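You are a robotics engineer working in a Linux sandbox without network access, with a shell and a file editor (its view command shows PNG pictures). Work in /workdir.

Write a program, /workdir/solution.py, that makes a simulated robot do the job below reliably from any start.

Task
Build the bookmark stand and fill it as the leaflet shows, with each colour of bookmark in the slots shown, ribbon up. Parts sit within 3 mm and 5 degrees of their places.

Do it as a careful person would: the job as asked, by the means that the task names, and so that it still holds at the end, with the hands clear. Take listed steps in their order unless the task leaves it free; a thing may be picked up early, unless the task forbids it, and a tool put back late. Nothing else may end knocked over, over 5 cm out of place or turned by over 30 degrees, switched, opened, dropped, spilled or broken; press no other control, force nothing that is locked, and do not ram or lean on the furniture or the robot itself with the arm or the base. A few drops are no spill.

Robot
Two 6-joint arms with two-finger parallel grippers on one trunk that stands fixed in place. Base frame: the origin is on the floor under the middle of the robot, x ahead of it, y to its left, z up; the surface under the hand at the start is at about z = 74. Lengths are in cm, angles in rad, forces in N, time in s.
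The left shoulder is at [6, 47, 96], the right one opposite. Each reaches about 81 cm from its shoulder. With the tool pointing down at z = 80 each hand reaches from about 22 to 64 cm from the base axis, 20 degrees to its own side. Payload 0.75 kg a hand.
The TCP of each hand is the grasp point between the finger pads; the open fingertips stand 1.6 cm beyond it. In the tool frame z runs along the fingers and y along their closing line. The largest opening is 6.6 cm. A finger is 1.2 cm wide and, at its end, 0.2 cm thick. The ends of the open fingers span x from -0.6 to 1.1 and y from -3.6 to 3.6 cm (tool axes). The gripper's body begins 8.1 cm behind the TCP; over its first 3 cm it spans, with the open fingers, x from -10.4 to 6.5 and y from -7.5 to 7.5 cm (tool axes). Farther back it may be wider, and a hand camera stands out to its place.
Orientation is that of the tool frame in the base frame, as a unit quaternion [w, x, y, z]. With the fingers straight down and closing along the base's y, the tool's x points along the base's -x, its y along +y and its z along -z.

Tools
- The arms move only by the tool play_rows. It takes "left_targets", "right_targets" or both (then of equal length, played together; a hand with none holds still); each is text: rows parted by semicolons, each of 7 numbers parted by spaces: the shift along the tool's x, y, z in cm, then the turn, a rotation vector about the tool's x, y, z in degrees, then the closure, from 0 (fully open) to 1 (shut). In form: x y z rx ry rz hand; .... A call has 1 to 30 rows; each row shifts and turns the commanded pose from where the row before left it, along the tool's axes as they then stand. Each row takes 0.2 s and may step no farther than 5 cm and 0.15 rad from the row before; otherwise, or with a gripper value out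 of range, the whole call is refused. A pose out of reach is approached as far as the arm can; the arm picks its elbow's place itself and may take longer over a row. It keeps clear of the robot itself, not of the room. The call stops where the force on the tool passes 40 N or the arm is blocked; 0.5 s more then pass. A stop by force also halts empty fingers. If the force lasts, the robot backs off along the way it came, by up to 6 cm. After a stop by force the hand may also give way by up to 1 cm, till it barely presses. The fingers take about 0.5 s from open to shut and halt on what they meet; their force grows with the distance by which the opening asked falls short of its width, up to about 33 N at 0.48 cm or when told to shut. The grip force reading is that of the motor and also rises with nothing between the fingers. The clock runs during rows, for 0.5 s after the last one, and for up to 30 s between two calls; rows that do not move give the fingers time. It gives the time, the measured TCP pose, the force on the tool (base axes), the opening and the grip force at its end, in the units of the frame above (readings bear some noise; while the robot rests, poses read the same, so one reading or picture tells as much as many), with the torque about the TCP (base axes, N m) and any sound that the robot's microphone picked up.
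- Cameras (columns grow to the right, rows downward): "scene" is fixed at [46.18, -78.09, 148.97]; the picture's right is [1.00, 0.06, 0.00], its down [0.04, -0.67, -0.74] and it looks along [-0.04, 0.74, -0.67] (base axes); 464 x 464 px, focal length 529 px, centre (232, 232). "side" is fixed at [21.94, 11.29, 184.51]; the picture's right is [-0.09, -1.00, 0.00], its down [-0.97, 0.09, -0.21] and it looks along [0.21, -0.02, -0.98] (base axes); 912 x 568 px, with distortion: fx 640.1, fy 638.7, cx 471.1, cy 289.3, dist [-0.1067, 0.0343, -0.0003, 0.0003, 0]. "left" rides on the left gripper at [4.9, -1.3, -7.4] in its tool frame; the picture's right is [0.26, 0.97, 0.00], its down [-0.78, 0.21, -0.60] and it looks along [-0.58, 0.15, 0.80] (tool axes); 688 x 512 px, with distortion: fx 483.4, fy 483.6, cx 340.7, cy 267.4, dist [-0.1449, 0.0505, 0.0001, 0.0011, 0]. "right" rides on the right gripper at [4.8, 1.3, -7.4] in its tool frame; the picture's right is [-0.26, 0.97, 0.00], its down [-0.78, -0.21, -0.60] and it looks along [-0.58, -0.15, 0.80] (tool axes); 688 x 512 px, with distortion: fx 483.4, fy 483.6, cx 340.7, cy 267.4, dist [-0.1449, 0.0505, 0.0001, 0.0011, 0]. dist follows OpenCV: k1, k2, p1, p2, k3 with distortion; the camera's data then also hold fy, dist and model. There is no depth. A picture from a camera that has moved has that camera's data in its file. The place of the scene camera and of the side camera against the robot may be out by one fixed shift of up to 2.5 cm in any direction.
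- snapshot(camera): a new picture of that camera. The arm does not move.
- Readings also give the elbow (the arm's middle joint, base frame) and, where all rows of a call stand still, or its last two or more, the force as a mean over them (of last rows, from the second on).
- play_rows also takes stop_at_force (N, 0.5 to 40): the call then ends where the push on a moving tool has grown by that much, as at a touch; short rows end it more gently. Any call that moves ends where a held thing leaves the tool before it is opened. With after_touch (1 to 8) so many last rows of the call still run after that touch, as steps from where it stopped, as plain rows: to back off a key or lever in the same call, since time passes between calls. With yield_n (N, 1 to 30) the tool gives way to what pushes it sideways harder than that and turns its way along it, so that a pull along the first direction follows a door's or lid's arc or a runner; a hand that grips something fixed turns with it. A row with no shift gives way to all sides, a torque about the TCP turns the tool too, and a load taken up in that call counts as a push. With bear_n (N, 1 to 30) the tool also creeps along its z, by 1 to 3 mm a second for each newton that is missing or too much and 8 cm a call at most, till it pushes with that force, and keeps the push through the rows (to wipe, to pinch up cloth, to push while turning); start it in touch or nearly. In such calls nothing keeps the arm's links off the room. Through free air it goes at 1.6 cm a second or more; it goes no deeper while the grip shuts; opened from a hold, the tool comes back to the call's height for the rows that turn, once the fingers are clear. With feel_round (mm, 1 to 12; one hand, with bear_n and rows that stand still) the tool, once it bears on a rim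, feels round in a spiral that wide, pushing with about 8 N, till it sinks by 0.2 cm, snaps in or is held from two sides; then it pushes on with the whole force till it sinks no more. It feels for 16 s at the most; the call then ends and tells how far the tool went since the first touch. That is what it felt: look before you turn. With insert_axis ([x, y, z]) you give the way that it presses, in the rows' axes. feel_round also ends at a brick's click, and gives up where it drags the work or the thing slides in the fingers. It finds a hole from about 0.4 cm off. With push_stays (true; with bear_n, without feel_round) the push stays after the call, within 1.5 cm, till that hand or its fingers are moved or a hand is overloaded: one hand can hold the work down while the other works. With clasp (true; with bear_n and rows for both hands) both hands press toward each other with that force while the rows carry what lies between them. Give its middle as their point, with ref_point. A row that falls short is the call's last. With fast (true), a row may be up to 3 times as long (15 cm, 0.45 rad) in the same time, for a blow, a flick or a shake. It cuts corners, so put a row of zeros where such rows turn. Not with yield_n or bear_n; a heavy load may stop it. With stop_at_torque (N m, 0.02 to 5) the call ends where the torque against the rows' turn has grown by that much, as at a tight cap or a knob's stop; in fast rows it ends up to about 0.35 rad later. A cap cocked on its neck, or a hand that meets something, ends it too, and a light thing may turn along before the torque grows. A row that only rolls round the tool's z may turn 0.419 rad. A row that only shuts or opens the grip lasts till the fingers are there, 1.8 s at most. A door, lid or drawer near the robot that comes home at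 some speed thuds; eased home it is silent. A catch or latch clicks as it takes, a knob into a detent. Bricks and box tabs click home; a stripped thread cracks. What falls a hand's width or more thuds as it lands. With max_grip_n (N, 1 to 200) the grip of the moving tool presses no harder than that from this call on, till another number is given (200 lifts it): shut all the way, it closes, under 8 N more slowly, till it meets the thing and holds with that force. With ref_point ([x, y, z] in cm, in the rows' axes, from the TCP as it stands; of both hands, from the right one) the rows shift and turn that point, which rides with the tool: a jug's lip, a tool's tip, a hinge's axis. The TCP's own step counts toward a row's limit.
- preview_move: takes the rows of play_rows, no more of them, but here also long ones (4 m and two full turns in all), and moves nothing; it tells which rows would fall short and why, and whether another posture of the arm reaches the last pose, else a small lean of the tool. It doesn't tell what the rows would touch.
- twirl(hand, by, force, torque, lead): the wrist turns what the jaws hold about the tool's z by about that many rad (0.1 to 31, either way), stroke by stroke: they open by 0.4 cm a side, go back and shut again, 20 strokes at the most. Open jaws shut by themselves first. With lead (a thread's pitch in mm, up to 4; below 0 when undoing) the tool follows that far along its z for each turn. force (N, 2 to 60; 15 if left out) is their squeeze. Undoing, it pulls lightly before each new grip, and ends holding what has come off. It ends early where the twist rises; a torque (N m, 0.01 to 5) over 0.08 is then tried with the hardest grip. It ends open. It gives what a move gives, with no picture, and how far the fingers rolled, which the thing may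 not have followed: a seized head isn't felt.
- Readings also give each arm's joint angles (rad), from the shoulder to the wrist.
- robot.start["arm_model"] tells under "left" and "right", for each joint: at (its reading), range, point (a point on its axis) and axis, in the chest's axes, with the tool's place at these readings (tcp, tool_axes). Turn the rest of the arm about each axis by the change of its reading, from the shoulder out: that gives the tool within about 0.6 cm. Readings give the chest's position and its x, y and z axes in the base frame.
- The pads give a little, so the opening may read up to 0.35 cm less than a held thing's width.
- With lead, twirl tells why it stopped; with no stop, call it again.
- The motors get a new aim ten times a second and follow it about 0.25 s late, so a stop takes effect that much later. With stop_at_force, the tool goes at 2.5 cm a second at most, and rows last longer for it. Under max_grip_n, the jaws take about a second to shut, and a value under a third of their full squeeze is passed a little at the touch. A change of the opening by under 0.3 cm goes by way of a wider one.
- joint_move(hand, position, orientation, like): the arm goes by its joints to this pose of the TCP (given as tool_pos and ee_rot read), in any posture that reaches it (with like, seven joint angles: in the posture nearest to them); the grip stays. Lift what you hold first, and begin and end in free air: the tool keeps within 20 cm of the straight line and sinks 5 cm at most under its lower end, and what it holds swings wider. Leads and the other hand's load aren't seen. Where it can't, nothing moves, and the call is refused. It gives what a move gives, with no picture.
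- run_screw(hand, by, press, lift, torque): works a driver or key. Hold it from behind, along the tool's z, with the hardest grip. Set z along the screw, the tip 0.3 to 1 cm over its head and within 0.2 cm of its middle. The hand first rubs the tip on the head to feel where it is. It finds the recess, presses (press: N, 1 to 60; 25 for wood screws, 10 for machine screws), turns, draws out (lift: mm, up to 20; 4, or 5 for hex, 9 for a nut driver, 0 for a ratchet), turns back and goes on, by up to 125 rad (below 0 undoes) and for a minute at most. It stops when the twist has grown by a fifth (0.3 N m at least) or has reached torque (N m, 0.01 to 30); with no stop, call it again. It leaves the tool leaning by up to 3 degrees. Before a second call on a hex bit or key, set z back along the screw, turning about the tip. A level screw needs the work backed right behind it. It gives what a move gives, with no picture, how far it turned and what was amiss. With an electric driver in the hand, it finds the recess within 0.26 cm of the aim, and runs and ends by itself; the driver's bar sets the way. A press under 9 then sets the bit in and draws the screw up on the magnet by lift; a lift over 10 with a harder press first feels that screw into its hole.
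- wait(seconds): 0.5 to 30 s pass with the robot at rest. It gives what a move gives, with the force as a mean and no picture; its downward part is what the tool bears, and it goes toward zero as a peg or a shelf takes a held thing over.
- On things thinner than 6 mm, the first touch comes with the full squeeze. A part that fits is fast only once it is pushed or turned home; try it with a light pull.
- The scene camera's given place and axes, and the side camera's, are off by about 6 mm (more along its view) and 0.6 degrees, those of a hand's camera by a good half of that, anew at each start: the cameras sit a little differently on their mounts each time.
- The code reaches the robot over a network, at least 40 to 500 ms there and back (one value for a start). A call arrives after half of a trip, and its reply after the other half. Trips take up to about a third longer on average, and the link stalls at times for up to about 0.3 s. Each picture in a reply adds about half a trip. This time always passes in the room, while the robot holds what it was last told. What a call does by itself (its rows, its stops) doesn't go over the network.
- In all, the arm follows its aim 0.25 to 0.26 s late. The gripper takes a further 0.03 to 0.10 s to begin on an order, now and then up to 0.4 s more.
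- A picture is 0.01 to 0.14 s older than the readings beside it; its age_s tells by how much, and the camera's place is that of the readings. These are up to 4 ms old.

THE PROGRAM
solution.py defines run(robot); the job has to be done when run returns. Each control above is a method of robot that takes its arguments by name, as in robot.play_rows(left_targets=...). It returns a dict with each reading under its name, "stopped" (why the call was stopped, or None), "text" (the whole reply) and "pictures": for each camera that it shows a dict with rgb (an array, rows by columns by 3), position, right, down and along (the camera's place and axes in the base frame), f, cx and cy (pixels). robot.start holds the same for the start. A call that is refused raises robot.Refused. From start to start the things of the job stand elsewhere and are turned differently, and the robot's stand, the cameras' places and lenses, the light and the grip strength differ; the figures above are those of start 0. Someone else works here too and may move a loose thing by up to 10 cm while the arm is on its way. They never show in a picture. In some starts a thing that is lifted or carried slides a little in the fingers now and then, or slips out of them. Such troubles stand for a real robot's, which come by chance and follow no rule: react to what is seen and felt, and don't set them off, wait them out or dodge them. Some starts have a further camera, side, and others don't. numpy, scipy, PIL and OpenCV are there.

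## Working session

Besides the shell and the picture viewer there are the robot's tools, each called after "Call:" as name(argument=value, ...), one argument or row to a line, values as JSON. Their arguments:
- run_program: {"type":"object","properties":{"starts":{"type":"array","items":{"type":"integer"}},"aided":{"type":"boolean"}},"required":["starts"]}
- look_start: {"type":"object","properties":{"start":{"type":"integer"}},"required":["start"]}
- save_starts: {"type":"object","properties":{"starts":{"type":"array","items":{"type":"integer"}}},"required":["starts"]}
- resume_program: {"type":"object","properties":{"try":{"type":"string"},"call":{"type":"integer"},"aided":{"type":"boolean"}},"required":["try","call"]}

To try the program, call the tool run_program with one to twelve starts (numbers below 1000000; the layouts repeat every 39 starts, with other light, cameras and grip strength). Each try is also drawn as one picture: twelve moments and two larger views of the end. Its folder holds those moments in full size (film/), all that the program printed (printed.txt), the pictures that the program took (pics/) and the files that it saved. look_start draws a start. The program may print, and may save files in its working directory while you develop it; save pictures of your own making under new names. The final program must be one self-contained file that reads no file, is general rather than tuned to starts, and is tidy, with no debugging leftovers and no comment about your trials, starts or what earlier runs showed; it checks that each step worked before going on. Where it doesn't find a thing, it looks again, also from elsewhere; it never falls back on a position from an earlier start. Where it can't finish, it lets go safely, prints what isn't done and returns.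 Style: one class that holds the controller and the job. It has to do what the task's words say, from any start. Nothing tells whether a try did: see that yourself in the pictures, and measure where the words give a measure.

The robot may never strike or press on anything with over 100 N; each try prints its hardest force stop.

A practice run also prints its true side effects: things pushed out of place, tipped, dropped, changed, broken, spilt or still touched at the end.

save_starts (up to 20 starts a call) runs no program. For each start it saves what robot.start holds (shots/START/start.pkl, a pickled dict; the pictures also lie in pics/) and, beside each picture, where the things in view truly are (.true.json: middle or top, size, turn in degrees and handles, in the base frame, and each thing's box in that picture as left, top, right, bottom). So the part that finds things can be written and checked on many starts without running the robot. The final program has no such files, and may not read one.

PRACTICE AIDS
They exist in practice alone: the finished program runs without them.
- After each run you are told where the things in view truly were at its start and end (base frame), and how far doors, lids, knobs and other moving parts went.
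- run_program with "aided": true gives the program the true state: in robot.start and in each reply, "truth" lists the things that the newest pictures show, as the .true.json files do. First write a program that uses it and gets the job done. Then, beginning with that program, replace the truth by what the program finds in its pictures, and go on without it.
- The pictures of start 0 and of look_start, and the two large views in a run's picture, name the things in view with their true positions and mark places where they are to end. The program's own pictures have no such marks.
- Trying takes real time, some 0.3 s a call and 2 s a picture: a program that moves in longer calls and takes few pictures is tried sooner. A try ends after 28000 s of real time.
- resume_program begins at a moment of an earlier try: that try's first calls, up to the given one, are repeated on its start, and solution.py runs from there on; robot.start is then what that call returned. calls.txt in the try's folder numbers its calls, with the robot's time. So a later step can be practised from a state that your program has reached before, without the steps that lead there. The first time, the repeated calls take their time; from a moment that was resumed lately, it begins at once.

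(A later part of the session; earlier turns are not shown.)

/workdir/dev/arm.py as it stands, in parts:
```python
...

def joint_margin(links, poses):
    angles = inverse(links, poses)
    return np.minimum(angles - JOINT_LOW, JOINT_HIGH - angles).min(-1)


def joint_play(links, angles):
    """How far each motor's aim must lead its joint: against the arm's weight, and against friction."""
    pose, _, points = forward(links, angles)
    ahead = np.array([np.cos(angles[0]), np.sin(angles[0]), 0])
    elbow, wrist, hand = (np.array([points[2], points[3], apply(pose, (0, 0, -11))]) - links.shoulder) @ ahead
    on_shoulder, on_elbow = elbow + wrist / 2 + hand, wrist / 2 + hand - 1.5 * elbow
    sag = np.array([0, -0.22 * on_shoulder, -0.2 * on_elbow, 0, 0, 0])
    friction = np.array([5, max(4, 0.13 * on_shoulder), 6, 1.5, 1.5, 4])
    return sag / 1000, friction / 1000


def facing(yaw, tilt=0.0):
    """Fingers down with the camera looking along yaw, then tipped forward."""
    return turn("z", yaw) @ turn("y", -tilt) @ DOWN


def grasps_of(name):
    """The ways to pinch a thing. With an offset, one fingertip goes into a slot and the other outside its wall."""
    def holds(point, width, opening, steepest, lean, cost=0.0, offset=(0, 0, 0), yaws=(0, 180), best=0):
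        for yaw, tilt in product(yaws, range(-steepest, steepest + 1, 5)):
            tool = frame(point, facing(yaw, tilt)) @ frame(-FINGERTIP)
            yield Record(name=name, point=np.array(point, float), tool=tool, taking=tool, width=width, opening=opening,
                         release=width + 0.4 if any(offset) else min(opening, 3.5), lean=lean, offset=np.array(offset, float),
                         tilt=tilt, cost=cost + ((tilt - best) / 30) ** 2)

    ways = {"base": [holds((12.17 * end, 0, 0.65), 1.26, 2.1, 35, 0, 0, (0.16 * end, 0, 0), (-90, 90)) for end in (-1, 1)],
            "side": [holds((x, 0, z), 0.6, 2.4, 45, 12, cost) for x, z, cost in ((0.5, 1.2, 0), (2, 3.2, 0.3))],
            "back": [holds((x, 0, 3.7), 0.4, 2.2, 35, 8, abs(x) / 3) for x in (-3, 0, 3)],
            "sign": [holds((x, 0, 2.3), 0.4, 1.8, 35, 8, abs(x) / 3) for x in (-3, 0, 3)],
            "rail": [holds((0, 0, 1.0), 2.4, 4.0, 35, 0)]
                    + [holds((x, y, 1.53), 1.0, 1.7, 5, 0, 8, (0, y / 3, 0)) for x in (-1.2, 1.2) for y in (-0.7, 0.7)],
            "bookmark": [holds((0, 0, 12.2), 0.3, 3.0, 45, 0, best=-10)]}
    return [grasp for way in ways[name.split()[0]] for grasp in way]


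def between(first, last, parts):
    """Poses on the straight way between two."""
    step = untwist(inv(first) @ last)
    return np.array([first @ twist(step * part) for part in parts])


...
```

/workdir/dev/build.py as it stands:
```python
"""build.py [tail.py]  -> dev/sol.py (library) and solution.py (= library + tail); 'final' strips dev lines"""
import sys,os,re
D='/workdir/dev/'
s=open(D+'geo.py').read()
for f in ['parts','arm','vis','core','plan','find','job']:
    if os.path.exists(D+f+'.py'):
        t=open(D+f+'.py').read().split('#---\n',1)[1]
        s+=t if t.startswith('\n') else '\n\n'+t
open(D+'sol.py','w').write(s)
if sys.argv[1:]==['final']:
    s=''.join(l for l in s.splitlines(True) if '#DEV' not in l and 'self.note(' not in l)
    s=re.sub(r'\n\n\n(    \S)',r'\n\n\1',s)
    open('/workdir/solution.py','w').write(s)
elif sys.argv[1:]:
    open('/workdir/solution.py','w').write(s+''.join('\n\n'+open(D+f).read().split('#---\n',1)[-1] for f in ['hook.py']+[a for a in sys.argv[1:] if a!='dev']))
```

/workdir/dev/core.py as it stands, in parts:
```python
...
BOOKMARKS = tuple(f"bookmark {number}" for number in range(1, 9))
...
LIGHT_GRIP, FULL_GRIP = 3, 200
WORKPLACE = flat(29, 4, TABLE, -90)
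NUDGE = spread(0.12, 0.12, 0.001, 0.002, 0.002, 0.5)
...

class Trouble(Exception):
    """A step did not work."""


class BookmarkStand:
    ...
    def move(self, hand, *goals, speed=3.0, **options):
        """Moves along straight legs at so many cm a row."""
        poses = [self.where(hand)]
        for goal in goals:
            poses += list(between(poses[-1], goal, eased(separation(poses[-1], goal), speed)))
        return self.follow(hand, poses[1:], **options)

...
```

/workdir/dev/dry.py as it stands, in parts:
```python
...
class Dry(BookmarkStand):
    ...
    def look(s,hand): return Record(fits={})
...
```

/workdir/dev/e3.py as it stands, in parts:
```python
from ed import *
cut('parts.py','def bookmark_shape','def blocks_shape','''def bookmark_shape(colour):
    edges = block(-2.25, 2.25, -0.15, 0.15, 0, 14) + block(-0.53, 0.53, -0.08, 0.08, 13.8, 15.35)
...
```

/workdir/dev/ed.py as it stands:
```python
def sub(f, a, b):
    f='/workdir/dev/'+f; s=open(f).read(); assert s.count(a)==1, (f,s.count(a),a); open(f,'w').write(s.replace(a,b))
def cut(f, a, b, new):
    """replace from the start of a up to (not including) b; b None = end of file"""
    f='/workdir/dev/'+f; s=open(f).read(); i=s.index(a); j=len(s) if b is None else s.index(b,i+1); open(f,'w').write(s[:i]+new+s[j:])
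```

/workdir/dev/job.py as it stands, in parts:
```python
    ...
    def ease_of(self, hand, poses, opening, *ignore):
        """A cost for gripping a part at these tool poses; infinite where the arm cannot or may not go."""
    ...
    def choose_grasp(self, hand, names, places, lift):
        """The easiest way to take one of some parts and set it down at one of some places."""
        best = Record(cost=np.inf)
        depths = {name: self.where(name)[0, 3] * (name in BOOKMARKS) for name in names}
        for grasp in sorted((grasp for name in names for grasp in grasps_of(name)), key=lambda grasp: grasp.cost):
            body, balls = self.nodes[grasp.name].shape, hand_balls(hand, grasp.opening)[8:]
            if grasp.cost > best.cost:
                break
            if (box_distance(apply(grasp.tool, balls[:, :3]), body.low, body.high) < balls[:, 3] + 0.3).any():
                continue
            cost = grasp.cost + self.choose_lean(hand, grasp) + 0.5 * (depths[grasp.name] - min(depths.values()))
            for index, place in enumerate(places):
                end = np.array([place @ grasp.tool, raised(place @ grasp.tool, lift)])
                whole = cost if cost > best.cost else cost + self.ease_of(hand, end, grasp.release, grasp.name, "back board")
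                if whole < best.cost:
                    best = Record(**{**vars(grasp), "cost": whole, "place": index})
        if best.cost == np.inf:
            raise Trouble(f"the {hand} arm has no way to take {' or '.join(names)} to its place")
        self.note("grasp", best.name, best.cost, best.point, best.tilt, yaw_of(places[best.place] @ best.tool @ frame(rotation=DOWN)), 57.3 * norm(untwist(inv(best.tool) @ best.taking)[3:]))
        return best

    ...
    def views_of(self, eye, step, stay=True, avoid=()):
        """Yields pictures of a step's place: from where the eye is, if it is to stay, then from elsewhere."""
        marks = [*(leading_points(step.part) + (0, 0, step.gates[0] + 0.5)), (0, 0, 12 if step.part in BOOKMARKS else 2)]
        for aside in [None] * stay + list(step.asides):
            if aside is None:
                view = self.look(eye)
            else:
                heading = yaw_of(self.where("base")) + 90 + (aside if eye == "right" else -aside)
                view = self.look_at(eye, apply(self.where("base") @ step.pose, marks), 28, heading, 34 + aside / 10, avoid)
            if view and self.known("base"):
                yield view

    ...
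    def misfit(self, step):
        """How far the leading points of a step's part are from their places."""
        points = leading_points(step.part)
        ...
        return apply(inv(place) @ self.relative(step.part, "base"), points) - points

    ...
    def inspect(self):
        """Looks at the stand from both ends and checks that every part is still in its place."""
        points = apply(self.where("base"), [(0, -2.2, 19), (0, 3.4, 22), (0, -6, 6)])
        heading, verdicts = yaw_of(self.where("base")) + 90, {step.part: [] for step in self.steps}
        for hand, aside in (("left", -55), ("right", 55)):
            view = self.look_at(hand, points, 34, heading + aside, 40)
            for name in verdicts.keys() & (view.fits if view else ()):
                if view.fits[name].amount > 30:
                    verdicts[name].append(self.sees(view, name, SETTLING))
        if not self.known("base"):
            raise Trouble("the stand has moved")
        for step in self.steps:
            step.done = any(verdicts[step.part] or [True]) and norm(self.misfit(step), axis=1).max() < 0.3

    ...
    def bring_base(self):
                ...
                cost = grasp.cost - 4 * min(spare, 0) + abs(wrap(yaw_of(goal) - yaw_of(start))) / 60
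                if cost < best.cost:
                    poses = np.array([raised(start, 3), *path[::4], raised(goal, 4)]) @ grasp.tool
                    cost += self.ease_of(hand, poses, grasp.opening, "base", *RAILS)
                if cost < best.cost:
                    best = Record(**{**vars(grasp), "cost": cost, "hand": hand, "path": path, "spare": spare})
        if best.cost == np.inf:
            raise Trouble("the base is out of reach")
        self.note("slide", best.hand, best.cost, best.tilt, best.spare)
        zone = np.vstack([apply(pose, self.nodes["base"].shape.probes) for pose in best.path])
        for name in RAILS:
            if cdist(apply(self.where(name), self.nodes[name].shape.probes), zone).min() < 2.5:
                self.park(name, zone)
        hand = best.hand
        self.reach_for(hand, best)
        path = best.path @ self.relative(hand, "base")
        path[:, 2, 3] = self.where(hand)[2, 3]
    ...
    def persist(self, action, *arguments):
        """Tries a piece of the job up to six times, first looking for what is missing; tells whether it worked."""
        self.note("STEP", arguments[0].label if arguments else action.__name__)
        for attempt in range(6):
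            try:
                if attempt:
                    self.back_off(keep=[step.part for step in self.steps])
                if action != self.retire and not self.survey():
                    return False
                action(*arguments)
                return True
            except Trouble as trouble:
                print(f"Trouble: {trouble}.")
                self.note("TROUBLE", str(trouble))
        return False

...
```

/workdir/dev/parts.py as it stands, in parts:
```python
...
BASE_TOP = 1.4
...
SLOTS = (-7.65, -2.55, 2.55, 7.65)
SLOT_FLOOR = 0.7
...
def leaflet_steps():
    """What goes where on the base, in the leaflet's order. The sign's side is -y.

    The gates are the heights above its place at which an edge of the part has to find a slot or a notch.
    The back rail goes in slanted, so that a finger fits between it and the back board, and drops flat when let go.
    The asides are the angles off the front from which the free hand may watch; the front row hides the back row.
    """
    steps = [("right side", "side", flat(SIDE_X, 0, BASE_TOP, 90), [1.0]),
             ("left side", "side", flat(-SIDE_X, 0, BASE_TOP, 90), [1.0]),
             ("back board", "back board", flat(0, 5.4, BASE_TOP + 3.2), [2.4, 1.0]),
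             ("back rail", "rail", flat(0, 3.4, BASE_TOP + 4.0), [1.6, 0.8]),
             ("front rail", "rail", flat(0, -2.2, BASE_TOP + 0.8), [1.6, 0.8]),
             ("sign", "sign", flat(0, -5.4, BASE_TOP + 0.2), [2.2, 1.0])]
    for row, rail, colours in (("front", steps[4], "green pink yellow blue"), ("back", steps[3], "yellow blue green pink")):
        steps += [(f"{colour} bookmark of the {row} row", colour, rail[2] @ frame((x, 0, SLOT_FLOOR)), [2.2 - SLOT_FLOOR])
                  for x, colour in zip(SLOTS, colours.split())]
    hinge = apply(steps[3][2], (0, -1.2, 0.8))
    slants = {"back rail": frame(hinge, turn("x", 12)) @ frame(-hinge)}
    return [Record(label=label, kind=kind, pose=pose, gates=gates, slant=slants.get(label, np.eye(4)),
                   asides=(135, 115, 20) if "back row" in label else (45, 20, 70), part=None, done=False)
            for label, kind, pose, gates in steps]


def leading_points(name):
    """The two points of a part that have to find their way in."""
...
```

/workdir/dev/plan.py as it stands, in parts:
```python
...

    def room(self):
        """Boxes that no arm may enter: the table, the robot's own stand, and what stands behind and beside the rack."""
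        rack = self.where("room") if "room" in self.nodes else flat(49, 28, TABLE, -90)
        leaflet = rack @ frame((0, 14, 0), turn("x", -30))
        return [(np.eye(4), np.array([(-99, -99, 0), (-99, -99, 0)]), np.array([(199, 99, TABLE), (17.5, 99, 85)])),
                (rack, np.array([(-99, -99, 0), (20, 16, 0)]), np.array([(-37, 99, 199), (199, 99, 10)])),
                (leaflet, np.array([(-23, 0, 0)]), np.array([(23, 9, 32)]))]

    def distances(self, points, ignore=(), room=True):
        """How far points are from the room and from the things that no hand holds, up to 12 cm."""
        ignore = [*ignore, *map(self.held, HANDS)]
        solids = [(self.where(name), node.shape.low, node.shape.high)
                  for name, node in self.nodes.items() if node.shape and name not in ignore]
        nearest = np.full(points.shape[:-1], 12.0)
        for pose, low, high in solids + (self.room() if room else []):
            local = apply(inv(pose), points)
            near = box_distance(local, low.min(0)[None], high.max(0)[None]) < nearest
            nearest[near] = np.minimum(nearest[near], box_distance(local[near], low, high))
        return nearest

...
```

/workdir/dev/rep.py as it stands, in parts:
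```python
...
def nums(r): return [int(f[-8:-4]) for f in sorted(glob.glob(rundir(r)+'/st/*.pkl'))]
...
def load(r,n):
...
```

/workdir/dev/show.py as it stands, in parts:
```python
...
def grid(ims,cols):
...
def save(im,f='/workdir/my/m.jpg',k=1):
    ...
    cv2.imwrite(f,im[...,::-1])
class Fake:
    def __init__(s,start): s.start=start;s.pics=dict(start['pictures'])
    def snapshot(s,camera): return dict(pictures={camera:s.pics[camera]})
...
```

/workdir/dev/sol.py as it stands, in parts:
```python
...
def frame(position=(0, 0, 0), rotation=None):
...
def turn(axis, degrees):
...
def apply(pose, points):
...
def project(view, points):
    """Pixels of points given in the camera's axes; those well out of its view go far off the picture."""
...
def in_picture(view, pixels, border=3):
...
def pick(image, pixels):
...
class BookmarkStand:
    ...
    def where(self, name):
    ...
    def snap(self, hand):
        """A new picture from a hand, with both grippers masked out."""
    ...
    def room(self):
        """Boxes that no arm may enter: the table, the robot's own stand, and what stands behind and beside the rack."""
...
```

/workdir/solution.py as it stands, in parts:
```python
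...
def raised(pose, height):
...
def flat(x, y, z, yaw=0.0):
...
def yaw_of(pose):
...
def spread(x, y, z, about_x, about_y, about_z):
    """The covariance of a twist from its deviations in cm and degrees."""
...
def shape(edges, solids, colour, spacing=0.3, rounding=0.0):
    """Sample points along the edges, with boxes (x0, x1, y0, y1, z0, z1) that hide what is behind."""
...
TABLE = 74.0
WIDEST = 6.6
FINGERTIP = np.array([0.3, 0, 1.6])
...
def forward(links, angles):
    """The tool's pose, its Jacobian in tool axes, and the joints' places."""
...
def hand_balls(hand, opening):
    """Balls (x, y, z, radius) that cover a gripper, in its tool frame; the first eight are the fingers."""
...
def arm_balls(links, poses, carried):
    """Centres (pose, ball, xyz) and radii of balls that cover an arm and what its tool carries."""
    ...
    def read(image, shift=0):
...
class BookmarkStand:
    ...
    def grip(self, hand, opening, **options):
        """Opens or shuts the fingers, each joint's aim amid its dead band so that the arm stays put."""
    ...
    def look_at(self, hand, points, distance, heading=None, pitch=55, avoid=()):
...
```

View /workdir/my/end.png

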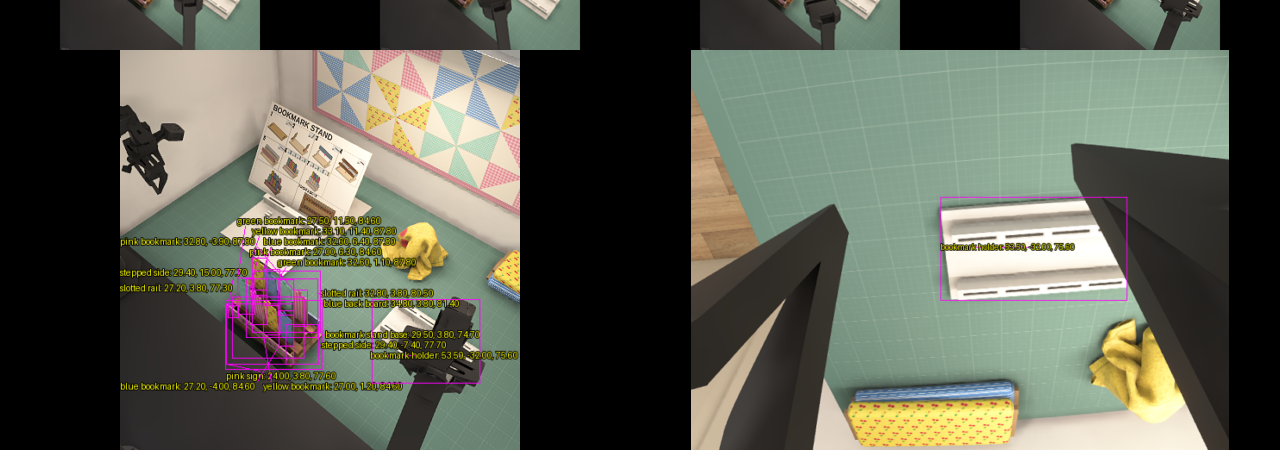

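```bash
cd /workdir/dev; ls ../my | head -40 | tr '\n' ' '; python3 - <<'E'
from rep import *
ns=nums('029_36');ims=[load('029_36',n)[2]['rgb'][::-1,::-1] for n in ns[-2:]]
side=pickle.load(open('/workdir/shots/0/start.pkl','rb'))['pictures']['side']['rgb']
best=None
for r in ('029_36','029_37','029_20','029_21'):
  for n in nums(r)[:22]:
    s,h,p=load(r,n)
    if 'room' not in s.nodes: continue
    v=s.snap(h);T=inv(s.where(v.camera))@s.where('room')@frame((0,14.5,0),turn('x',-30))
    c=apply(T,np.array([(-21,0,30),(21,0,30),(21,0,0),(-21,0,0.)]));u=project(v,c)
    g=project(v,apply(T,np.array([(x,0,z) for x in range(0,21,2) for z in range(0,12,2)],float)))
    k=(in_picture(v,g)&(pick(v.covered,g)==0)).mean()**4*cv2.contourArea(cv2.convexHull(g.astype(np.float32)))
    if (c[:,2]>1).all() and (best is None or k>best[0]): best=(k,r,n,p['rgb'],v,T)
k,r,n,rgb,v,T=best;print(r,n)
X,Z=np.meshgrid(np.linspace(-22,22,688),np.linspace(31,-1.7,512));u=project(v,apply(T,np.stack([X,0*X,Z],-1))).astype(np.float32)
save(grid(ims+[cv2.remap(rgb,u,None,cv2.INTER_CUBIC)],3),k=.75)
E
```

```text
cal18.pkl cal57.pkl col.pkl end.png fit.pkl leaf0.png m.jpg m.png side0.png side10.png side20.png side30.png 029_36 45
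```

View /workdir/my/m.jpg

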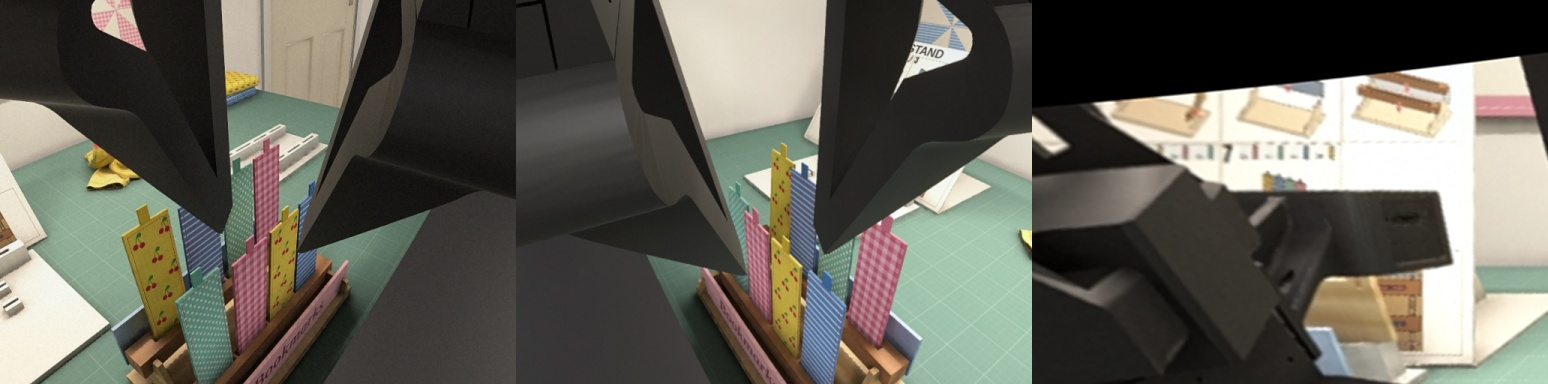

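View /workdir/my/leaf0.png

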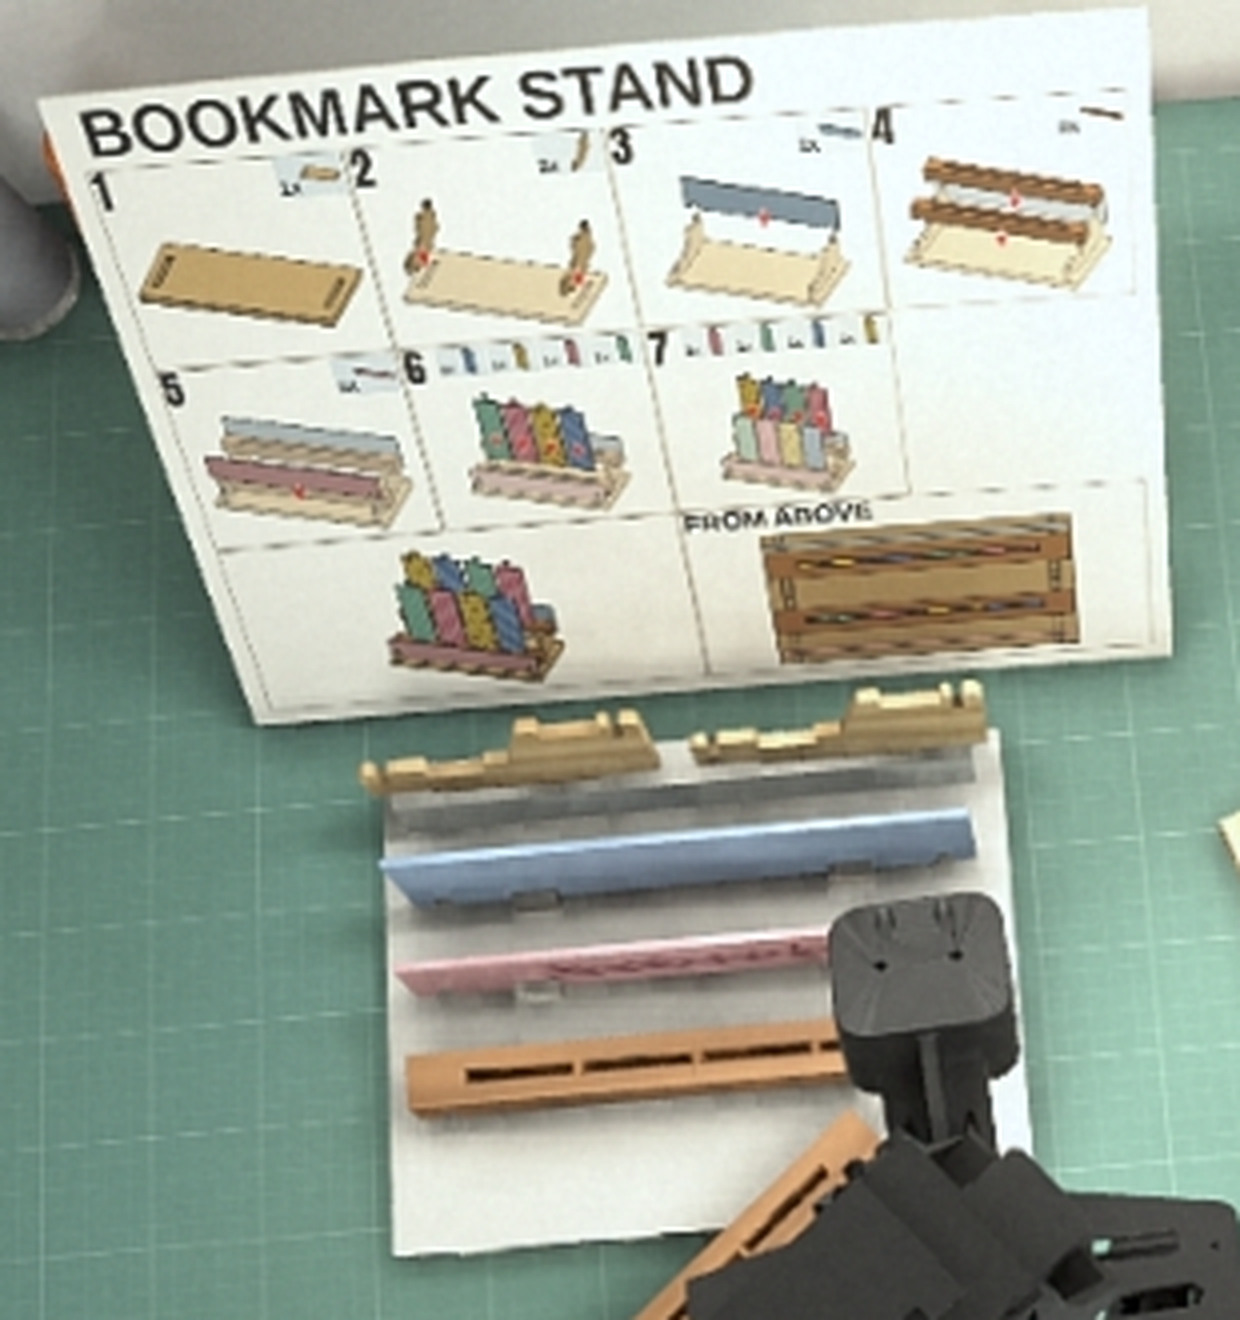

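```bash
cd /workdir/dev; cat geo.py; awk 'length>120{print FILENAME": "FNR": "length}' ../solution.py; python3 - <<'E'
import re,ast
s=open('/workdir/solution.py').read();t=ast.parse(s)
names=[n.name for n in ast.walk(t) if isinstance(n,(ast.FunctionDef,ast.ClassDef))]+[x.id for n in t.body if isinstance(n,ast.Assign) for tg in n.targets for x in ast.walk(tg) if isinstance(x,ast.Name)]
print([n for n in names if len(re.findall(r'\b'+n+r'\b',s))<2], len(s.splitlines()))
kw={k.arg for n in ast.walk(t) if isinstance(n,ast.Call) and getattr(n.func,'id','')=='Record' for k in n.keywords if k.arg}
print([k for k in kw if not re.search(r'\.'+k+r'\b|"'+k+'"',s)])
E
```

```text
"""Builds the bookmark stand and fills it, guided by the two hand cameras."""
from itertools import product
from types import SimpleNamespace as Record

import cv2
import numpy as np
from numpy.linalg import inv, norm
from scipy.optimize import linear_sum_assignment
from scipy.spatial.distance import cdist
from scipy.spatial.transform import Rotation


# ---------------------------------------------------------------- poses

def frame(position=(0, 0, 0), rotation=None):
    pose = np.eye(4)
    pose[:3, 3] = position
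    if rotation is not None:
        pose[:3, :3] = rotation
    return pose


def frames(positions, rotations):
    poses = np.tile(np.eye(4), (len(positions), 1, 1))
    poses[:, :3, 3], poses[:, :3, :3] = positions, rotations
    return poses


def raised(pose, height):
    return frame((0, 0, height)) @ pose


def turn(axis, degrees):
    return Rotation.from_euler(axis, degrees, degrees=True).as_matrix()


def flat(x, y, z, yaw=0.0):
    return frame((x, y, z), turn("z", yaw))


def yaw_of(pose):
    return np.degrees(np.arctan2(pose[1, 0], pose[0, 0]))


def wrap(degrees, period=360.0):
    return (degrees + period / 2) % period - period / 2


def apply(pose, points):
    return np.asarray(points, float) @ pose[:3, :3].T + pose[:3, 3]


def twist(vector):
    """The pose for a shift (cm) and a rotation vector (rad)."""
    return frame(vector[:3], cv2.Rodrigues(np.array(vector[3:], float))[0])


def untwist(pose):
    return np.concatenate([pose[:3, 3], Rotation.from_matrix(pose[:3, :3]).as_rotvec()])


def skew(v):
    return np.array([[0, -v[2], v[1]], [v[2], 0, -v[0]], [-v[1], v[0], 0]])


def adjoint(pose):
    """Maps a small twist in the pose's own axes to the same motion in its parent's axes."""
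    rotation = pose[:3, :3]
    return np.block([[rotation, skew(pose[:3, 3]) @ rotation], [np.zeros((3, 3)), rotation]])


def spread(x, y, z, about_x, about_y, about_z):
    """The covariance of a twist from its deviations in cm and degrees."""
    return np.diag(np.square([x, y, z, *np.radians([about_x, about_y, about_z])]))


# ---------------------------------------------------------------- shapes

def prism(outline, y0, y1):
    """Edges of an anticlockwise (x, z) outline drawn out along y: ends, face normals, convexity."""
    points = np.array([(x, 0.0, z) for x, z in outline])
    steps = np.roll(points, -1, 0) - points
    normals = np.stack([steps[:, 2], 0 * steps[:, 1], -steps[:, 0]], 1) / norm(steps, axis=1)[:, None]
    y = np.array([0.0, 1, 0])
    edges = []
    for i, (point, step, normal) in enumerate(zip(points, steps, normals)):
        edges.append((point + y0 * y, point + step + y0 * y, normal, -y, True))
        edges.append((point + y1 * y, point + step + y1 * y, normal, y, True))
        edges.append((point + y0 * y, point + y1 * y, normal, normals[i - 1], step @ normals[i - 1] < 0))
    return edges


def block(x0, x1, y0, y1, z0, z1):
    return prism([(x0, z0), (x1, z0), (x1, z1), (x0, z1)], y0, y1)


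def rim(x0, x1, y0, y1, z):
    """The edges round the mouth of a slot."""
    corners = np.array([(x0, y0, z), (x1, y0, z), (x1, y1, z), (x0, y1, z)], float)
    up = np.array([0.0, 0, 1])
    return [(a, b, up, np.cross(up, b - a) / norm(b - a), True) for a, b in zip(corners, np.roll(corners, -1, 0))]


def box_distance(points, low, high):
    """The distance from points to the nearest of some boxes; negative inside."""
    beyond = np.maximum(low - points[..., None, :], points[..., None, :] - high)
    return (norm(np.maximum(beyond, 0), axis=-1) + np.minimum(beyond.max(-1), 0)).min(-1)


def box_corners(low, high):
    return np.array([(x, y, z) for x in (low[0], high[0]) for y in (low[1], high[1]) for z in (low[2], high[2])])


def shape(edges, solids, colour, spacing=0.3, rounding=0.0):
    """Sample points along the edges, with boxes (x0, x1, y0, y1, z0, z1) that hide what is behind."""
    rows = []
    for a, b, first, second, convex in edges:
        count = max(1, int(norm(b - a) / spacing))
        for part in (np.arange(count) + 0.5) / count:
            rows.append([*(a + part * (b - a)), *((b - a) / norm(b - a)), *first, *second, convex, count])
    rows = np.array(rows, float)
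    solids = np.array(solids, float).reshape(-1, 3, 2)
    return Record(points=rows[:, :3], along=rows[:, 3:6], first=rows[:, 6:9], second=rows[:, 9:12],
                  convex=rows[:, 12] > 0, weight=np.clip(np.sqrt(12 / rows[:, 13]), 0.35, 1.5),
                  low=solids[..., 0], high=solids[..., 1], colour=colour, rounding=rounding,
                  probes=rows[np.unique(np.floor(rows[:, :3] / 2.2), axis=0, return_index=True)[1], :3])
../solution.py: 152: 124
../solution.py: 153: 122
../solution.py: 213: 123
../solution.py: 335: 126
../solution.py: 338: 123
../solution.py: 708: 121
../solution.py: 833: 131
../solution.py: 900: 121
../solution.py: 1070: 128
../solution.py: 1307: 121
../solution.py: 1325: 125
../solution.py: 1420: 121
../solution.py: 1426: 123
../solution.py: 1504: 122
../solution.py: 1635: 121
['joint_margin', '__init__'] 1754
['tilt']
```

```bash
cd /workdir/dev
cat > d14.py <<'E'
import glob,re,sys,pickle,numpy as np
def arr(l): return np.array(re.search(r'\[([^\]]*)\]',l).group(1).split(),float)
for d in sorted(sum((glob.glob('/workdir/runs/%s_*'%r) for r in sys.argv[1:]),[])):
    out=[];first=False
    for l in open(d+'/log.txt'):
        m=re.search(r'\| grasp (\w+).* (\S+) \[',l)
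        if m:
            kind=m.group(1);first=True
            if kind=='rail' and float(m.group(2))>7: out.append('SLOTPINCH')
        if '| in hand' in l and first:
            a=arr(l);first=False
            if abs(a[2])>.4 or abs(a[4])>3: out.append('%s %.1f/%.0f'%(kind[:4],a[2],a[4]))
    seen={};moved=[]
    for f in sorted(glob.glob(d+'/st/*.pkl'))[::6]:
        for t in pickle.load(open(f,'rb'))[3] or []:
            if t['name'] in('bookmark holder','wood parts board'):
                c=np.array(t['centre']);p=seen.get(t['name'],c);seen[t['name']]=c
                if np.linalg.norm(c-p)>1: moved.append((t['name'][-6:],p[:2].tolist(),c[:2].tolist()))
    if out or moved: print(d[14:],', '.join(out),moved or '')
E
python3 d14.py 014 015 020 024 027 029
```

```text
014_start1 book -0.6/1, book 0.0/-6 
014_start2 side -0.4/4 [(' board', [49.8, 22.5], [50.4, 32.9])]
014_start4 back 0.5/-0 
014_start5 side 0.6/-0 
014_start6 book -0.5/-0 
015_start5 sign -0.7/0 
020_start46  [('holder', [54.4, -24.1], [36.2, 12.1]), ('holder', [36.2, 12.1], [31.4, 14.5])]
020_start47 book -0.8/-0 
020_start49  [('holder', [53.7, -32.0], [40.3, 6.7]), ('holder', [40.3, 6.7], [37.9, 7.6])]
020_start50 side -0.0/4 [('holder', [48.5, -27.1], [45.6, -3.0])]
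020_start51 side -0.4/4, book 0.6/-3 [('holder', [48.4, -27.1], [40.1, -2.5]), ('holder', [40.1, -2.5], [32.8, 12.8]), ('holder', [32.8, 12.8], [24.1, 0.9])]
024_start15 side -0.1/3, book 0.5/1 
024_start17 book 0.4/-0 
024_start19 back -0.5/-0 
027_start23 side 0.4/-0 
027_start25 book 0.4/-1 
027_start27 book 0.5/-2 
027_start31 book -0.8/1 
027_start32 book -0.6/0 
029_start19 book -0.2/3 
029_start20 side -0.2/4, back 0.4/-0, sign -0.8/2, book -0.5/-1, book 0.5/-0 
029_start33 book -0.2/6 
029_start34 side -0.3/4, book 0.5/-0, book 0.6/-0 
029_start35 book -0.4/-1 
029_start36 back -1.0/-0, book 0.3/4 
029_start38 book 0.5/0 
```

```bash
cd /workdir/dev; python3 - <<'E'
from ed import *
cut('arm.py','def joint_margin','def joint_play','')
cut('arm.py','def grasps_of','def between','''def grasps_of(name):
    """The ways to pinch a thing. With an offset, one fingertip goes into a slot and the other outside its wall."""
    def holds(point, width, opening, steepest, lean=0, cost=0.0, offset=(0, 0, 0), yaws=(0, 180), best=0):
        for yaw, tilt in product(yaws, range(-steepest, steepest + 1, 5)):
            tool = frame(point, facing(yaw, tilt)) @ frame(-FINGERTIP)
            yield Record(name=name, point=np.array(point, float), tool=tool, taking=tool, width=width,
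                         opening=opening, release=width + 0.4 if any(offset) else min(opening, 3.5), lean=lean,
                         offset=np.array(offset, float), cost=cost + ((tilt - best) / 30) ** 2)

    ways = {"base": [holds((12.17 * end, 0, 0.65), 1.26, 2.1, 35, offset=(0.16 * end, 0, 0), yaws=(-90, 90))
                     for end in (-1, 1)],
            "side": [holds((0.5, 0, 1.2), 0.6, 2.4, 45, lean=12), holds((2, 0, 3.2), 0.6, 2.4, 45, lean=12, cost=0.3)],
            "back": [holds((x, 0, 3.7), 0.4, 2.2, 35, lean=8, cost=abs(x) / 3) for x in (-3, 0, 3)],
            "sign": [holds((x, 0, 2.3), 0.4, 1.8, 35, lean=8, cost=abs(x) / 3) for x in (-3, 0, 3)],
            "rail": [holds((0, 0, 1.0), 2.4, 4.0, 35),
                     *(holds((x, y, 1.53), 1.0, 1.7, 5, cost=8, offset=(0, y / 3, 0))
                       for x, y in product((-1.2, 1.2), (-0.7, 0.7)))],
            "bookmark": [holds((0, 0, 12.2), 0.3, 3.0, 45, best=-10)]}
    return [grasp for way in ways[name.split()[0]] for grasp in way]


''')
sub('job.py','best.point, best.tilt, yaw','best.point, int(np.degrees(np.arcsin(-best.tool[2, 0])).round()), yaw')
sub('job.py','best.cost, best.tilt, best.spare','best.cost, best.spare')
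cut('plan.py','    def room(self):','    def distances','''    def room(self):
        """Boxes that no arm may enter: the table, the robot's own stand, and the leaflet and wall by the rack.

        Until the rack has been seen, the arms stay near the robot.
        """
        boxes = [(np.eye(4), (-99, -99, 0), (199, 99, TABLE)), (np.eye(4), (-99, -99, 0), (17.5, 99, 85))]
        if "room" in self.nodes:
            rack = self.where("room")
            boxes += [(rack, (-99, -99, 0), (-37, 99, 199)), (rack, (20, 16, 0), (199, 99, 10)),
                      (rack @ frame((0, 14, 0), turn("x", -30)), (-23, 0, 0), (23, 9, 32))]
        else:
            boxes += [(np.eye(4), (-99, 65, 0), (199, 199, 299)), (np.eye(4), (64, -99, 0), (199, 99, 299))]
        return [(pose, np.array([low]), np.array([high])) for pose, low, high in boxes]

''')
sub('job.py','''        for hand, aside in (("left", -55), ("right", 55)):
''','''        for hand, aside in (("left", -55), ("right", 55)):
            self.grip(hand, WIDEST)
''')
sub('job.py','''            except Trouble as trouble:''','''            except (Trouble, self.robot.Refused, np.linalg.LinAlgError) as trouble:''')
E
python3 build.py final; awk 'length>120{print FNR": "$0}' ../solution.py
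```

```text
152:     for row, rail, colours in (("front", steps[4], "green pink yellow blue"), ("back", steps[3], "yellow blue green pink")):
153:         steps += [(f"{colour} bookmark of the {row} row", colour, rail[2] @ frame((x, 0, SLOT_FLOOR)), [2.2 - SLOT_FLOOR])
213:     return shape(edges, [(-2.21, 2.21, -0.12, 0.12, 0.03, 13.97), (-0.47, 0.47, -0.03, 0.03, 14, 15.3)], colour, 0.3, 0.08)
705:             self.add(hand + " joints", hand + " shoulder", np.eye(4), np.diag(np.radians([1.2, 0.6, 0.8, 3, 2, 1]) ** 2))
830:         centres, radii = arm_balls(self.links[other], self.where(other)[None], hand_balls(other, self.reading[other + "_opening"]))
897:         return forward(self.links[hand], (sign * waist, shoulder, elbow - np.pi / 2, sign * roll, pitch, sign * spin))[0]
1073:                 shifts = (0, 0, (0, 4, 8, 14, 22, 32)[attempt % 6]) + self.rng.normal(size=(2, 3)) * min(2 * (attempt // 6), 14)
1310:                 cost = abs(lean) / 8 + self.ease_of(hand, np.array([start, raised(start, 4)]), grasp.opening, grasp.name)
1328:                 whole = cost if cost > best.cost else cost + self.ease_of(hand, end, grasp.release, grasp.name, "back board")
1423:         marks = [*(leading_points(step.part) + (0, 0, step.gates[0] + 0.5)), (0, 0, 12 if step.part in BOOKMARKS else 2)]
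1429:                 view = self.look_at(eye, apply(self.where("base") @ step.pose, marks), 28, heading, 34 + aside / 10, avoid)
1507:             self.move(hand, raised(self.where(hand), depth + 0.8 - self.misfit(step)[:, 2].min()), speed=0.6, learn=False)
1639:         spots = [flat(x, y, TABLE, yaw) for x in range(22, 42, 2) for y in range(24, 58, 4) for yaw in range(0, 180, 30)]
```

```bash
cd /workdir/dev; python3 - <<'E'
from ed import *
cut('parts.py','    for row, rail, colours in (("front"','    hinge = ','''    for row, colours in (("front", "green pink yellow blue"), ("back", "yellow blue green pink")):
        steps += [(f"{colour} bookmark of the {row} row", colour, rails[row] @ frame((x, 0, SLOT_FLOOR)), [1.5])
                  for x, colour in zip(SLOTS, colours.split())]
''')
sub('parts.py','''    steps = [("right side"''','''    rails = {"back": flat(0, 3.4, BASE_TOP + 4.0), "front": flat(0, -2.2, BASE_TOP + 0.8)}
    steps = [("right side"''')
sub('parts.py','''"rail", flat(0, 3.4, BASE_TOP + 4.0), [''','''"rail", rails["back"], [''')
sub('parts.py','''"rail", flat(0, -2.2, BASE_TOP + 0.8), [''','''"rail", rails["front"], [''')
sub('parts.py','apply(steps[3][2], ','apply(rails["back"], ')
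sub('parts.py','''    return shape(edges, [(-2.21, 2.21, -0.12, 0.12, 0.03, 13.97), (-0.47, 0.47, -0.03, 0.03, 14, 15.3)], colour, 0.3, 0.08)
''','''    solids = [(-2.21, 2.21, -0.12, 0.12, 0.03, 13.97), (-0.47, 0.47, -0.03, 0.03, 14, 15.3)]
    return shape(edges, solids, colour, rounding=0.08)
''')
sub('core.py','''np.eye(4), np.diag(np.radians([1.2, 0.6, 0.8, 3, 2, 1]) ** 2))''','''np.eye(4), JOINT_DOUBT)''')
sub('core.py','''        centres, radii = arm_balls(self.links[other], self.where(other)[None], hand_balls(other, self.reading[other + "_opening"]))
''','''        balls = hand_balls(other, self.reading[other + "_opening"])
        centres, radii = arm_balls(self.links[other], self.where(other)[None], balls)
''')
sub('core.py','''        return forward(self.links[hand], (sign * waist, shoulder, elbow - np.pi / 2, sign * roll, pitch, sign * spin))[0]
''','''        angles = (sign * waist, shoulder, elbow - np.pi / 2, sign * roll, pitch, sign * spin)
        return forward(self.links[hand], angles)[0]
''')
cut('core.py','WORKPLACE = ','\n\nclass Trouble','''WORKPLACE = flat(29, 4, TABLE, -90)  # where both arms reach all of the stand
SPHERE = Rotation.create_group("O").apply((0.36, 0.36, 0.86))

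# Doubts about poses, as covariances.
JOINT_DOUBT = np.diag(np.radians([1.2, 0.6, 0.8, 3, 2, 1]) ** 2)  # the motors' readings
SLOP = spread(0.08, 0.08, 0.08, 0.2, 0.2, 0.2)  # the part of an arm's error that changes with its posture
JITTER = spread(0.012, 0.012, 0.012, 0.08, 0.08, 0.08)  # the fit of one shape to a picture
ROUGH = spread(0.1, 0.1, 0.1, 0.4, 0.4, 0.4)  # the fit of a group of shapes
FLATNESS = spread(0.01, 0.01, 0.02, 0.05, 0.05, 0.05)  # a thing that lies on the table
NUDGE = spread(0.12, 0.12, 0.001, 0.002, 0.002, 0.5)  # how far a touch slides it
SETTLING = spread(0.1, 0.1, 0.12, 2.0, 0.6, 0.5)  # a part that has just been let go
SEATED = spread(0.04, 0.04, 0.02, 2.0, 0.1, 0.2)  # a part in its place
SWAY = spread(0.005, 0.02, 0.005, 2.0, 0.05, 0.2)  # how far a bookmark tips in its slot
''')
sub('plan.py','''                shifts = (0, 0, (0, 4, 8, 14, 22, 32)[attempt % 6]) + self.rng.normal(size=(2, 3)) * min(2 * (attempt // 6), 14)
''','''                lift, scatter = (0, 4, 8, 14, 22, 32)[attempt % 6], min(2 * (attempt // 6), 14)
                shifts = (0, 0, lift) + self.rng.normal(size=(2, 3)) * scatter
''')
sub('job.py','''                cost = abs(lean) / 8 + self.ease_of(hand, np.array([start, raised(start, 4)]), grasp.opening, grasp.name)
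''','''                poses = np.array([start, raised(start, 4)])
                cost = abs(lean) / 8 + self.ease_of(hand, poses, grasp.opening, grasp.name)
''')
sub('job.py','''            for index, place in enumerate(places):
                end = np.array([place @ grasp.tool, raised(place @ grasp.tool, lift)])
                whole = cost if cost > best.cost else cost + self.ease_of(hand, end, grasp.release, grasp.name, "back board")
''','''            if cost > best.cost:
                continue
            for index, place in enumerate(places):
                end = np.array([place @ grasp.tool, raised(place @ grasp.tool, lift)])
                whole = cost + self.ease_of(hand, end, grasp.release, grasp.name, "back board")
''')
cut('job.py','        marks = [*(leading','            if view and self.known','''        marks = [*(leading_points(step.part) + (0, 0, step.gates[0] + 0.5)),
                 (0, 0, 12 if step.part in BOOKMARKS else 2)]
        for aside in [None] * stay + list(step.asides):
            if aside is None:
                view = self.look(eye)
            else:
                stand = self.where("base")
                heading = yaw_of(stand) + 90 + (aside if eye == "right" else -aside)
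                view = self.look_at(eye, apply(stand @ step.pose, marks), 28, heading, 34 + aside / 10, avoid)
''')
sub('job.py','''            self.move(hand, raised(self.where(hand), depth + 0.8 - self.misfit(step)[:, 2].min()), speed=0.6, learn=False)
''','''            way_out = depth + 0.8 - self.misfit(step)[:, 2].min()
            self.move(hand, raised(self.where(hand), way_out), speed=0.6, learn=False)
''')
sub('job.py','''        spots = [flat(x, y, TABLE, yaw) for x in range(22, 42, 2) for y in range(24, 58, 4) for yaw in range(0, 180, 30)]
''','''        spots = [flat(x, y, TABLE, yaw) for x, y, yaw in product(range(22, 42, 2), range(24, 58, 4), range(0, 180, 30))]
''')
E
sed -i 's/ease_of/strain_of/g' job.py dry.py; python3 build.py final; awk 'length>120{print FNR": "$0}' ../solution.py; python3 -m pyflakes ../solution.py 2>&1 | head; cat dry.py | head -60
```

```text
python3.13: No module named pyflakes
"""kinematic dry run of the planner on all layouts (no pictures)"""
from show import *
import pickle,sys,time,traceback
from sol import *
np.set_printoptions(linewidth=200,suppress=True,precision=1,legacy='1.25')
import sol,os
if os.environ.get('W'): x,y,w=map(float,os.environ['W'].split(','));sol.WORKPLACE=flat(x,y,74,w)
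L=pickle.load(open('/workdir/dev/layouts.pkl','rb'))
class Dry(BookmarkStand):
    def note(s,*a):
        if a[0]=='grasp': s.out.append('%s:%d,%.0f/%d/%.1f'%(a[1].replace('bookmark ','b').replace('side ','s').replace('rail ','r').replace('back board','bb')+('*' if a[3][1] else ''),a[4],a[6],a[5],a[2]))
        if a[0]=='slide': s.out.append('%s c%.1f t%d sp%.1f'%(a[1][0],*a[2:]))
        if a[0]=='TROUBLE': s.out.append('TROUBLE '+a[1])
        if a[0]=='DONE' and a[1]: s.out.append('UNDONE %d'%len(a[1]))
        if a[0]=='nudge': s.out.append('n%d'%a[-1]);t=s.steps[a[-1]+6];s.add(t.part,'base',t.pose,SEATED)
        if a[0]=='STEP' and a[1]=='tidy_bookmarks':
            for t in s.steps[6:]: s.add(t.part,'base',t.pose@frame(rotation=turn('x',np.random.choice([-4.7,-2,2,4.7]))),SEATED)
    def came_along(s,*a): return False
    def settle(s,*a): return True
    def look(s,hand): return Record(fits={})
    def sees(s,*a): return True
    def sort_bookmarks(s): pass
    def renew_command(s,h): pass
    def snap(s,h): return None
    def calibrate_camera(s,*a): return True
    def follow(s,hand,poses,**k):
        m=s.reach(hand,np.array(poses)).min()
        if m<-.03: s.out.append('REACH%.2f'%m)
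        s.rows+=len(poses);s.set_angles(hand,poses[-1]);return True
    def grip(s,hand,o,**k): s.reading[hand+'_opening']=max(o,s.g.width);return max(o,s.g.width)
    def reach_for(s,h,g): s.g=g;super().reach_for(h,g)
    def route(s,h,g,n=200):
        r=super().route(h,g,n)
        if r[0]<-.3 and n==200: s.out.append('route%s%.1f/%.1f%s'%(h[0],r[0],s.clearance(h,r[1]).min(),'H'*bool(s.held(h))))
        return r
    def viewpoint(s,*a):
        r=super().viewpoint(*a)
        if r is None: s.out.append('NOVIEW')
        elif os.environ.get('VW') and s.held(OTHER[a[0]]):
            e=apply(inv(s.where('base'))@r@s.nodes[a[0]+' camera'].pose,(0,0,0))-apply(inv(s.where('base')),a[1][:2].mean(0));eye=(r@s.nodes[a[0]+' camera'].pose)[:3,3]
            hid=sum(hidden((eye-p)[None],[(s.nodes[n].shape,frame(-p)@s.where(n)) for n in s.things() if s.nodes[n].parent not in HANDS])[0] for p in a[1])
            s.out.append('<a%.0f p%.0f h%d>'%(np.degrees(np.arctan2(abs(e[0]),-e[1])),np.degrees(np.arcsin(e[2]/norm(e))),hid))
        return r
sol.print=lambda *a:None
for k in map(int,sys.argv[1:]):
    st=pickle.load(open(f'/workdir/shots/{k}/start.pkl','rb'));s=Dry(Fake(st));s.out=[];s.rows=0;r=0;t=time.time()
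    for c,T in L[k]:
        if c=='orange': r+=1
        n={'pine':'base','orange':'rail %d'%r,'rack':'rack','holder':'holder'}.get(c)
        if n: s.add(n,None,T,ROUGH)
    s.add('room',None,s.where('rack'),JITTER)
    for n in BOOKMARKS: s.nodes[n].shape.colour=min(L[k],key=lambda x:norm((x[1]-s.where(n))[:3,3]))[0]
    try: s.work()
    except Trouble as e: s.out.append('TROUBLE '+str(e))
    print(k,'%.0fs %d'%(time.time()-t,s.rows),*s.out,flush=True)
```

```bash
cd /workdir/dev; sed -i "s/'%s c%.1f t%d sp%.1f'/'%s c%.1f sp%.1f'/" dry.py; sed -i 's/^class Fake:/class Fake:\n    Refused=KeyboardInterrupt/' show.py; OMP_NUM_THREADS=1 python3 dry.py 0 33 | cut -c1-200; python3 build.py dev
```

```text
Traceback (most recent call last):
  File "/workdir/dev/dry.py", line 53, in <module>
    try: s.work()
         ~~~~~~^^
  File "/workdir/dev/sol.py", line 1784, in work
    if self.persist(self.sort_bookmarks) and self.persist(self.bring_base):
                                             ~~~~~~~~~~~~^^^^^^^^^^^^^^^^^
  File "/workdir/dev/sol.py", line 1774, in persist
    action(*arguments)
    ~~~~~~^^^^^^^^^^^^
  File "/workdir/dev/sol.py", line 1711, in bring_base
    self.reach_for(hand, best)
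    ~~~~~~~~~~~~~~^^^^^^^^^^^^
  File "/workdir/dev/dry.py", line 31, in reach_for
    def reach_for(s,h,g): s.g=g;super().reach_for(h,g)
                                ~~~~~~~~~~~~~~~~~^^^^^
  File "/workdir/dev/sol.py", line 1373, in reach_for
    look_again()
    ~~~~~~~~~~^^
  File "/workdir/dev/sol.py", line 1367, in look_again
    self.look(hand, name)
    ~~~~~~~~~^^^^^^^^^^^^
TypeError: Dry.look() takes 2 positional arguments but 3 were given
```

```bash
cd /workdir/dev; sed -i 's/def look(s,hand): return/def look(s,hand,sought=None): return/' dry.py; OMP_NUM_THREADS=1 python3 dry.py 0 33 | cut -c1-160; python3 build.py dev
```

```text
0 8s 2143 r c1.2 sp0.4 s1:15,0/0/0.6 s2:15,12/0/1.8 bb:0,0/-90/0.0 r1:0,0/-90/0.0 r2:0,0/-90/0.5 sign:0,0/-90/0.0 b2:-15,0/-90/0.1 b4:-10,0/-90/0.0 b1:-10,0/-90
33 9s 2223 l c0.5 sp0.6 r2:0,0/0/0.0 s1:15,0/0/0.7 s2:15,12/0/1.8 bb:0,0/-89/0.0 r1:0,0/-89/0.0 r2:0,0/-89/0.5 sign:0,0/-89/0.0 b2:-15,0/-89/0.1 b4:-10,0/-89/0.
```

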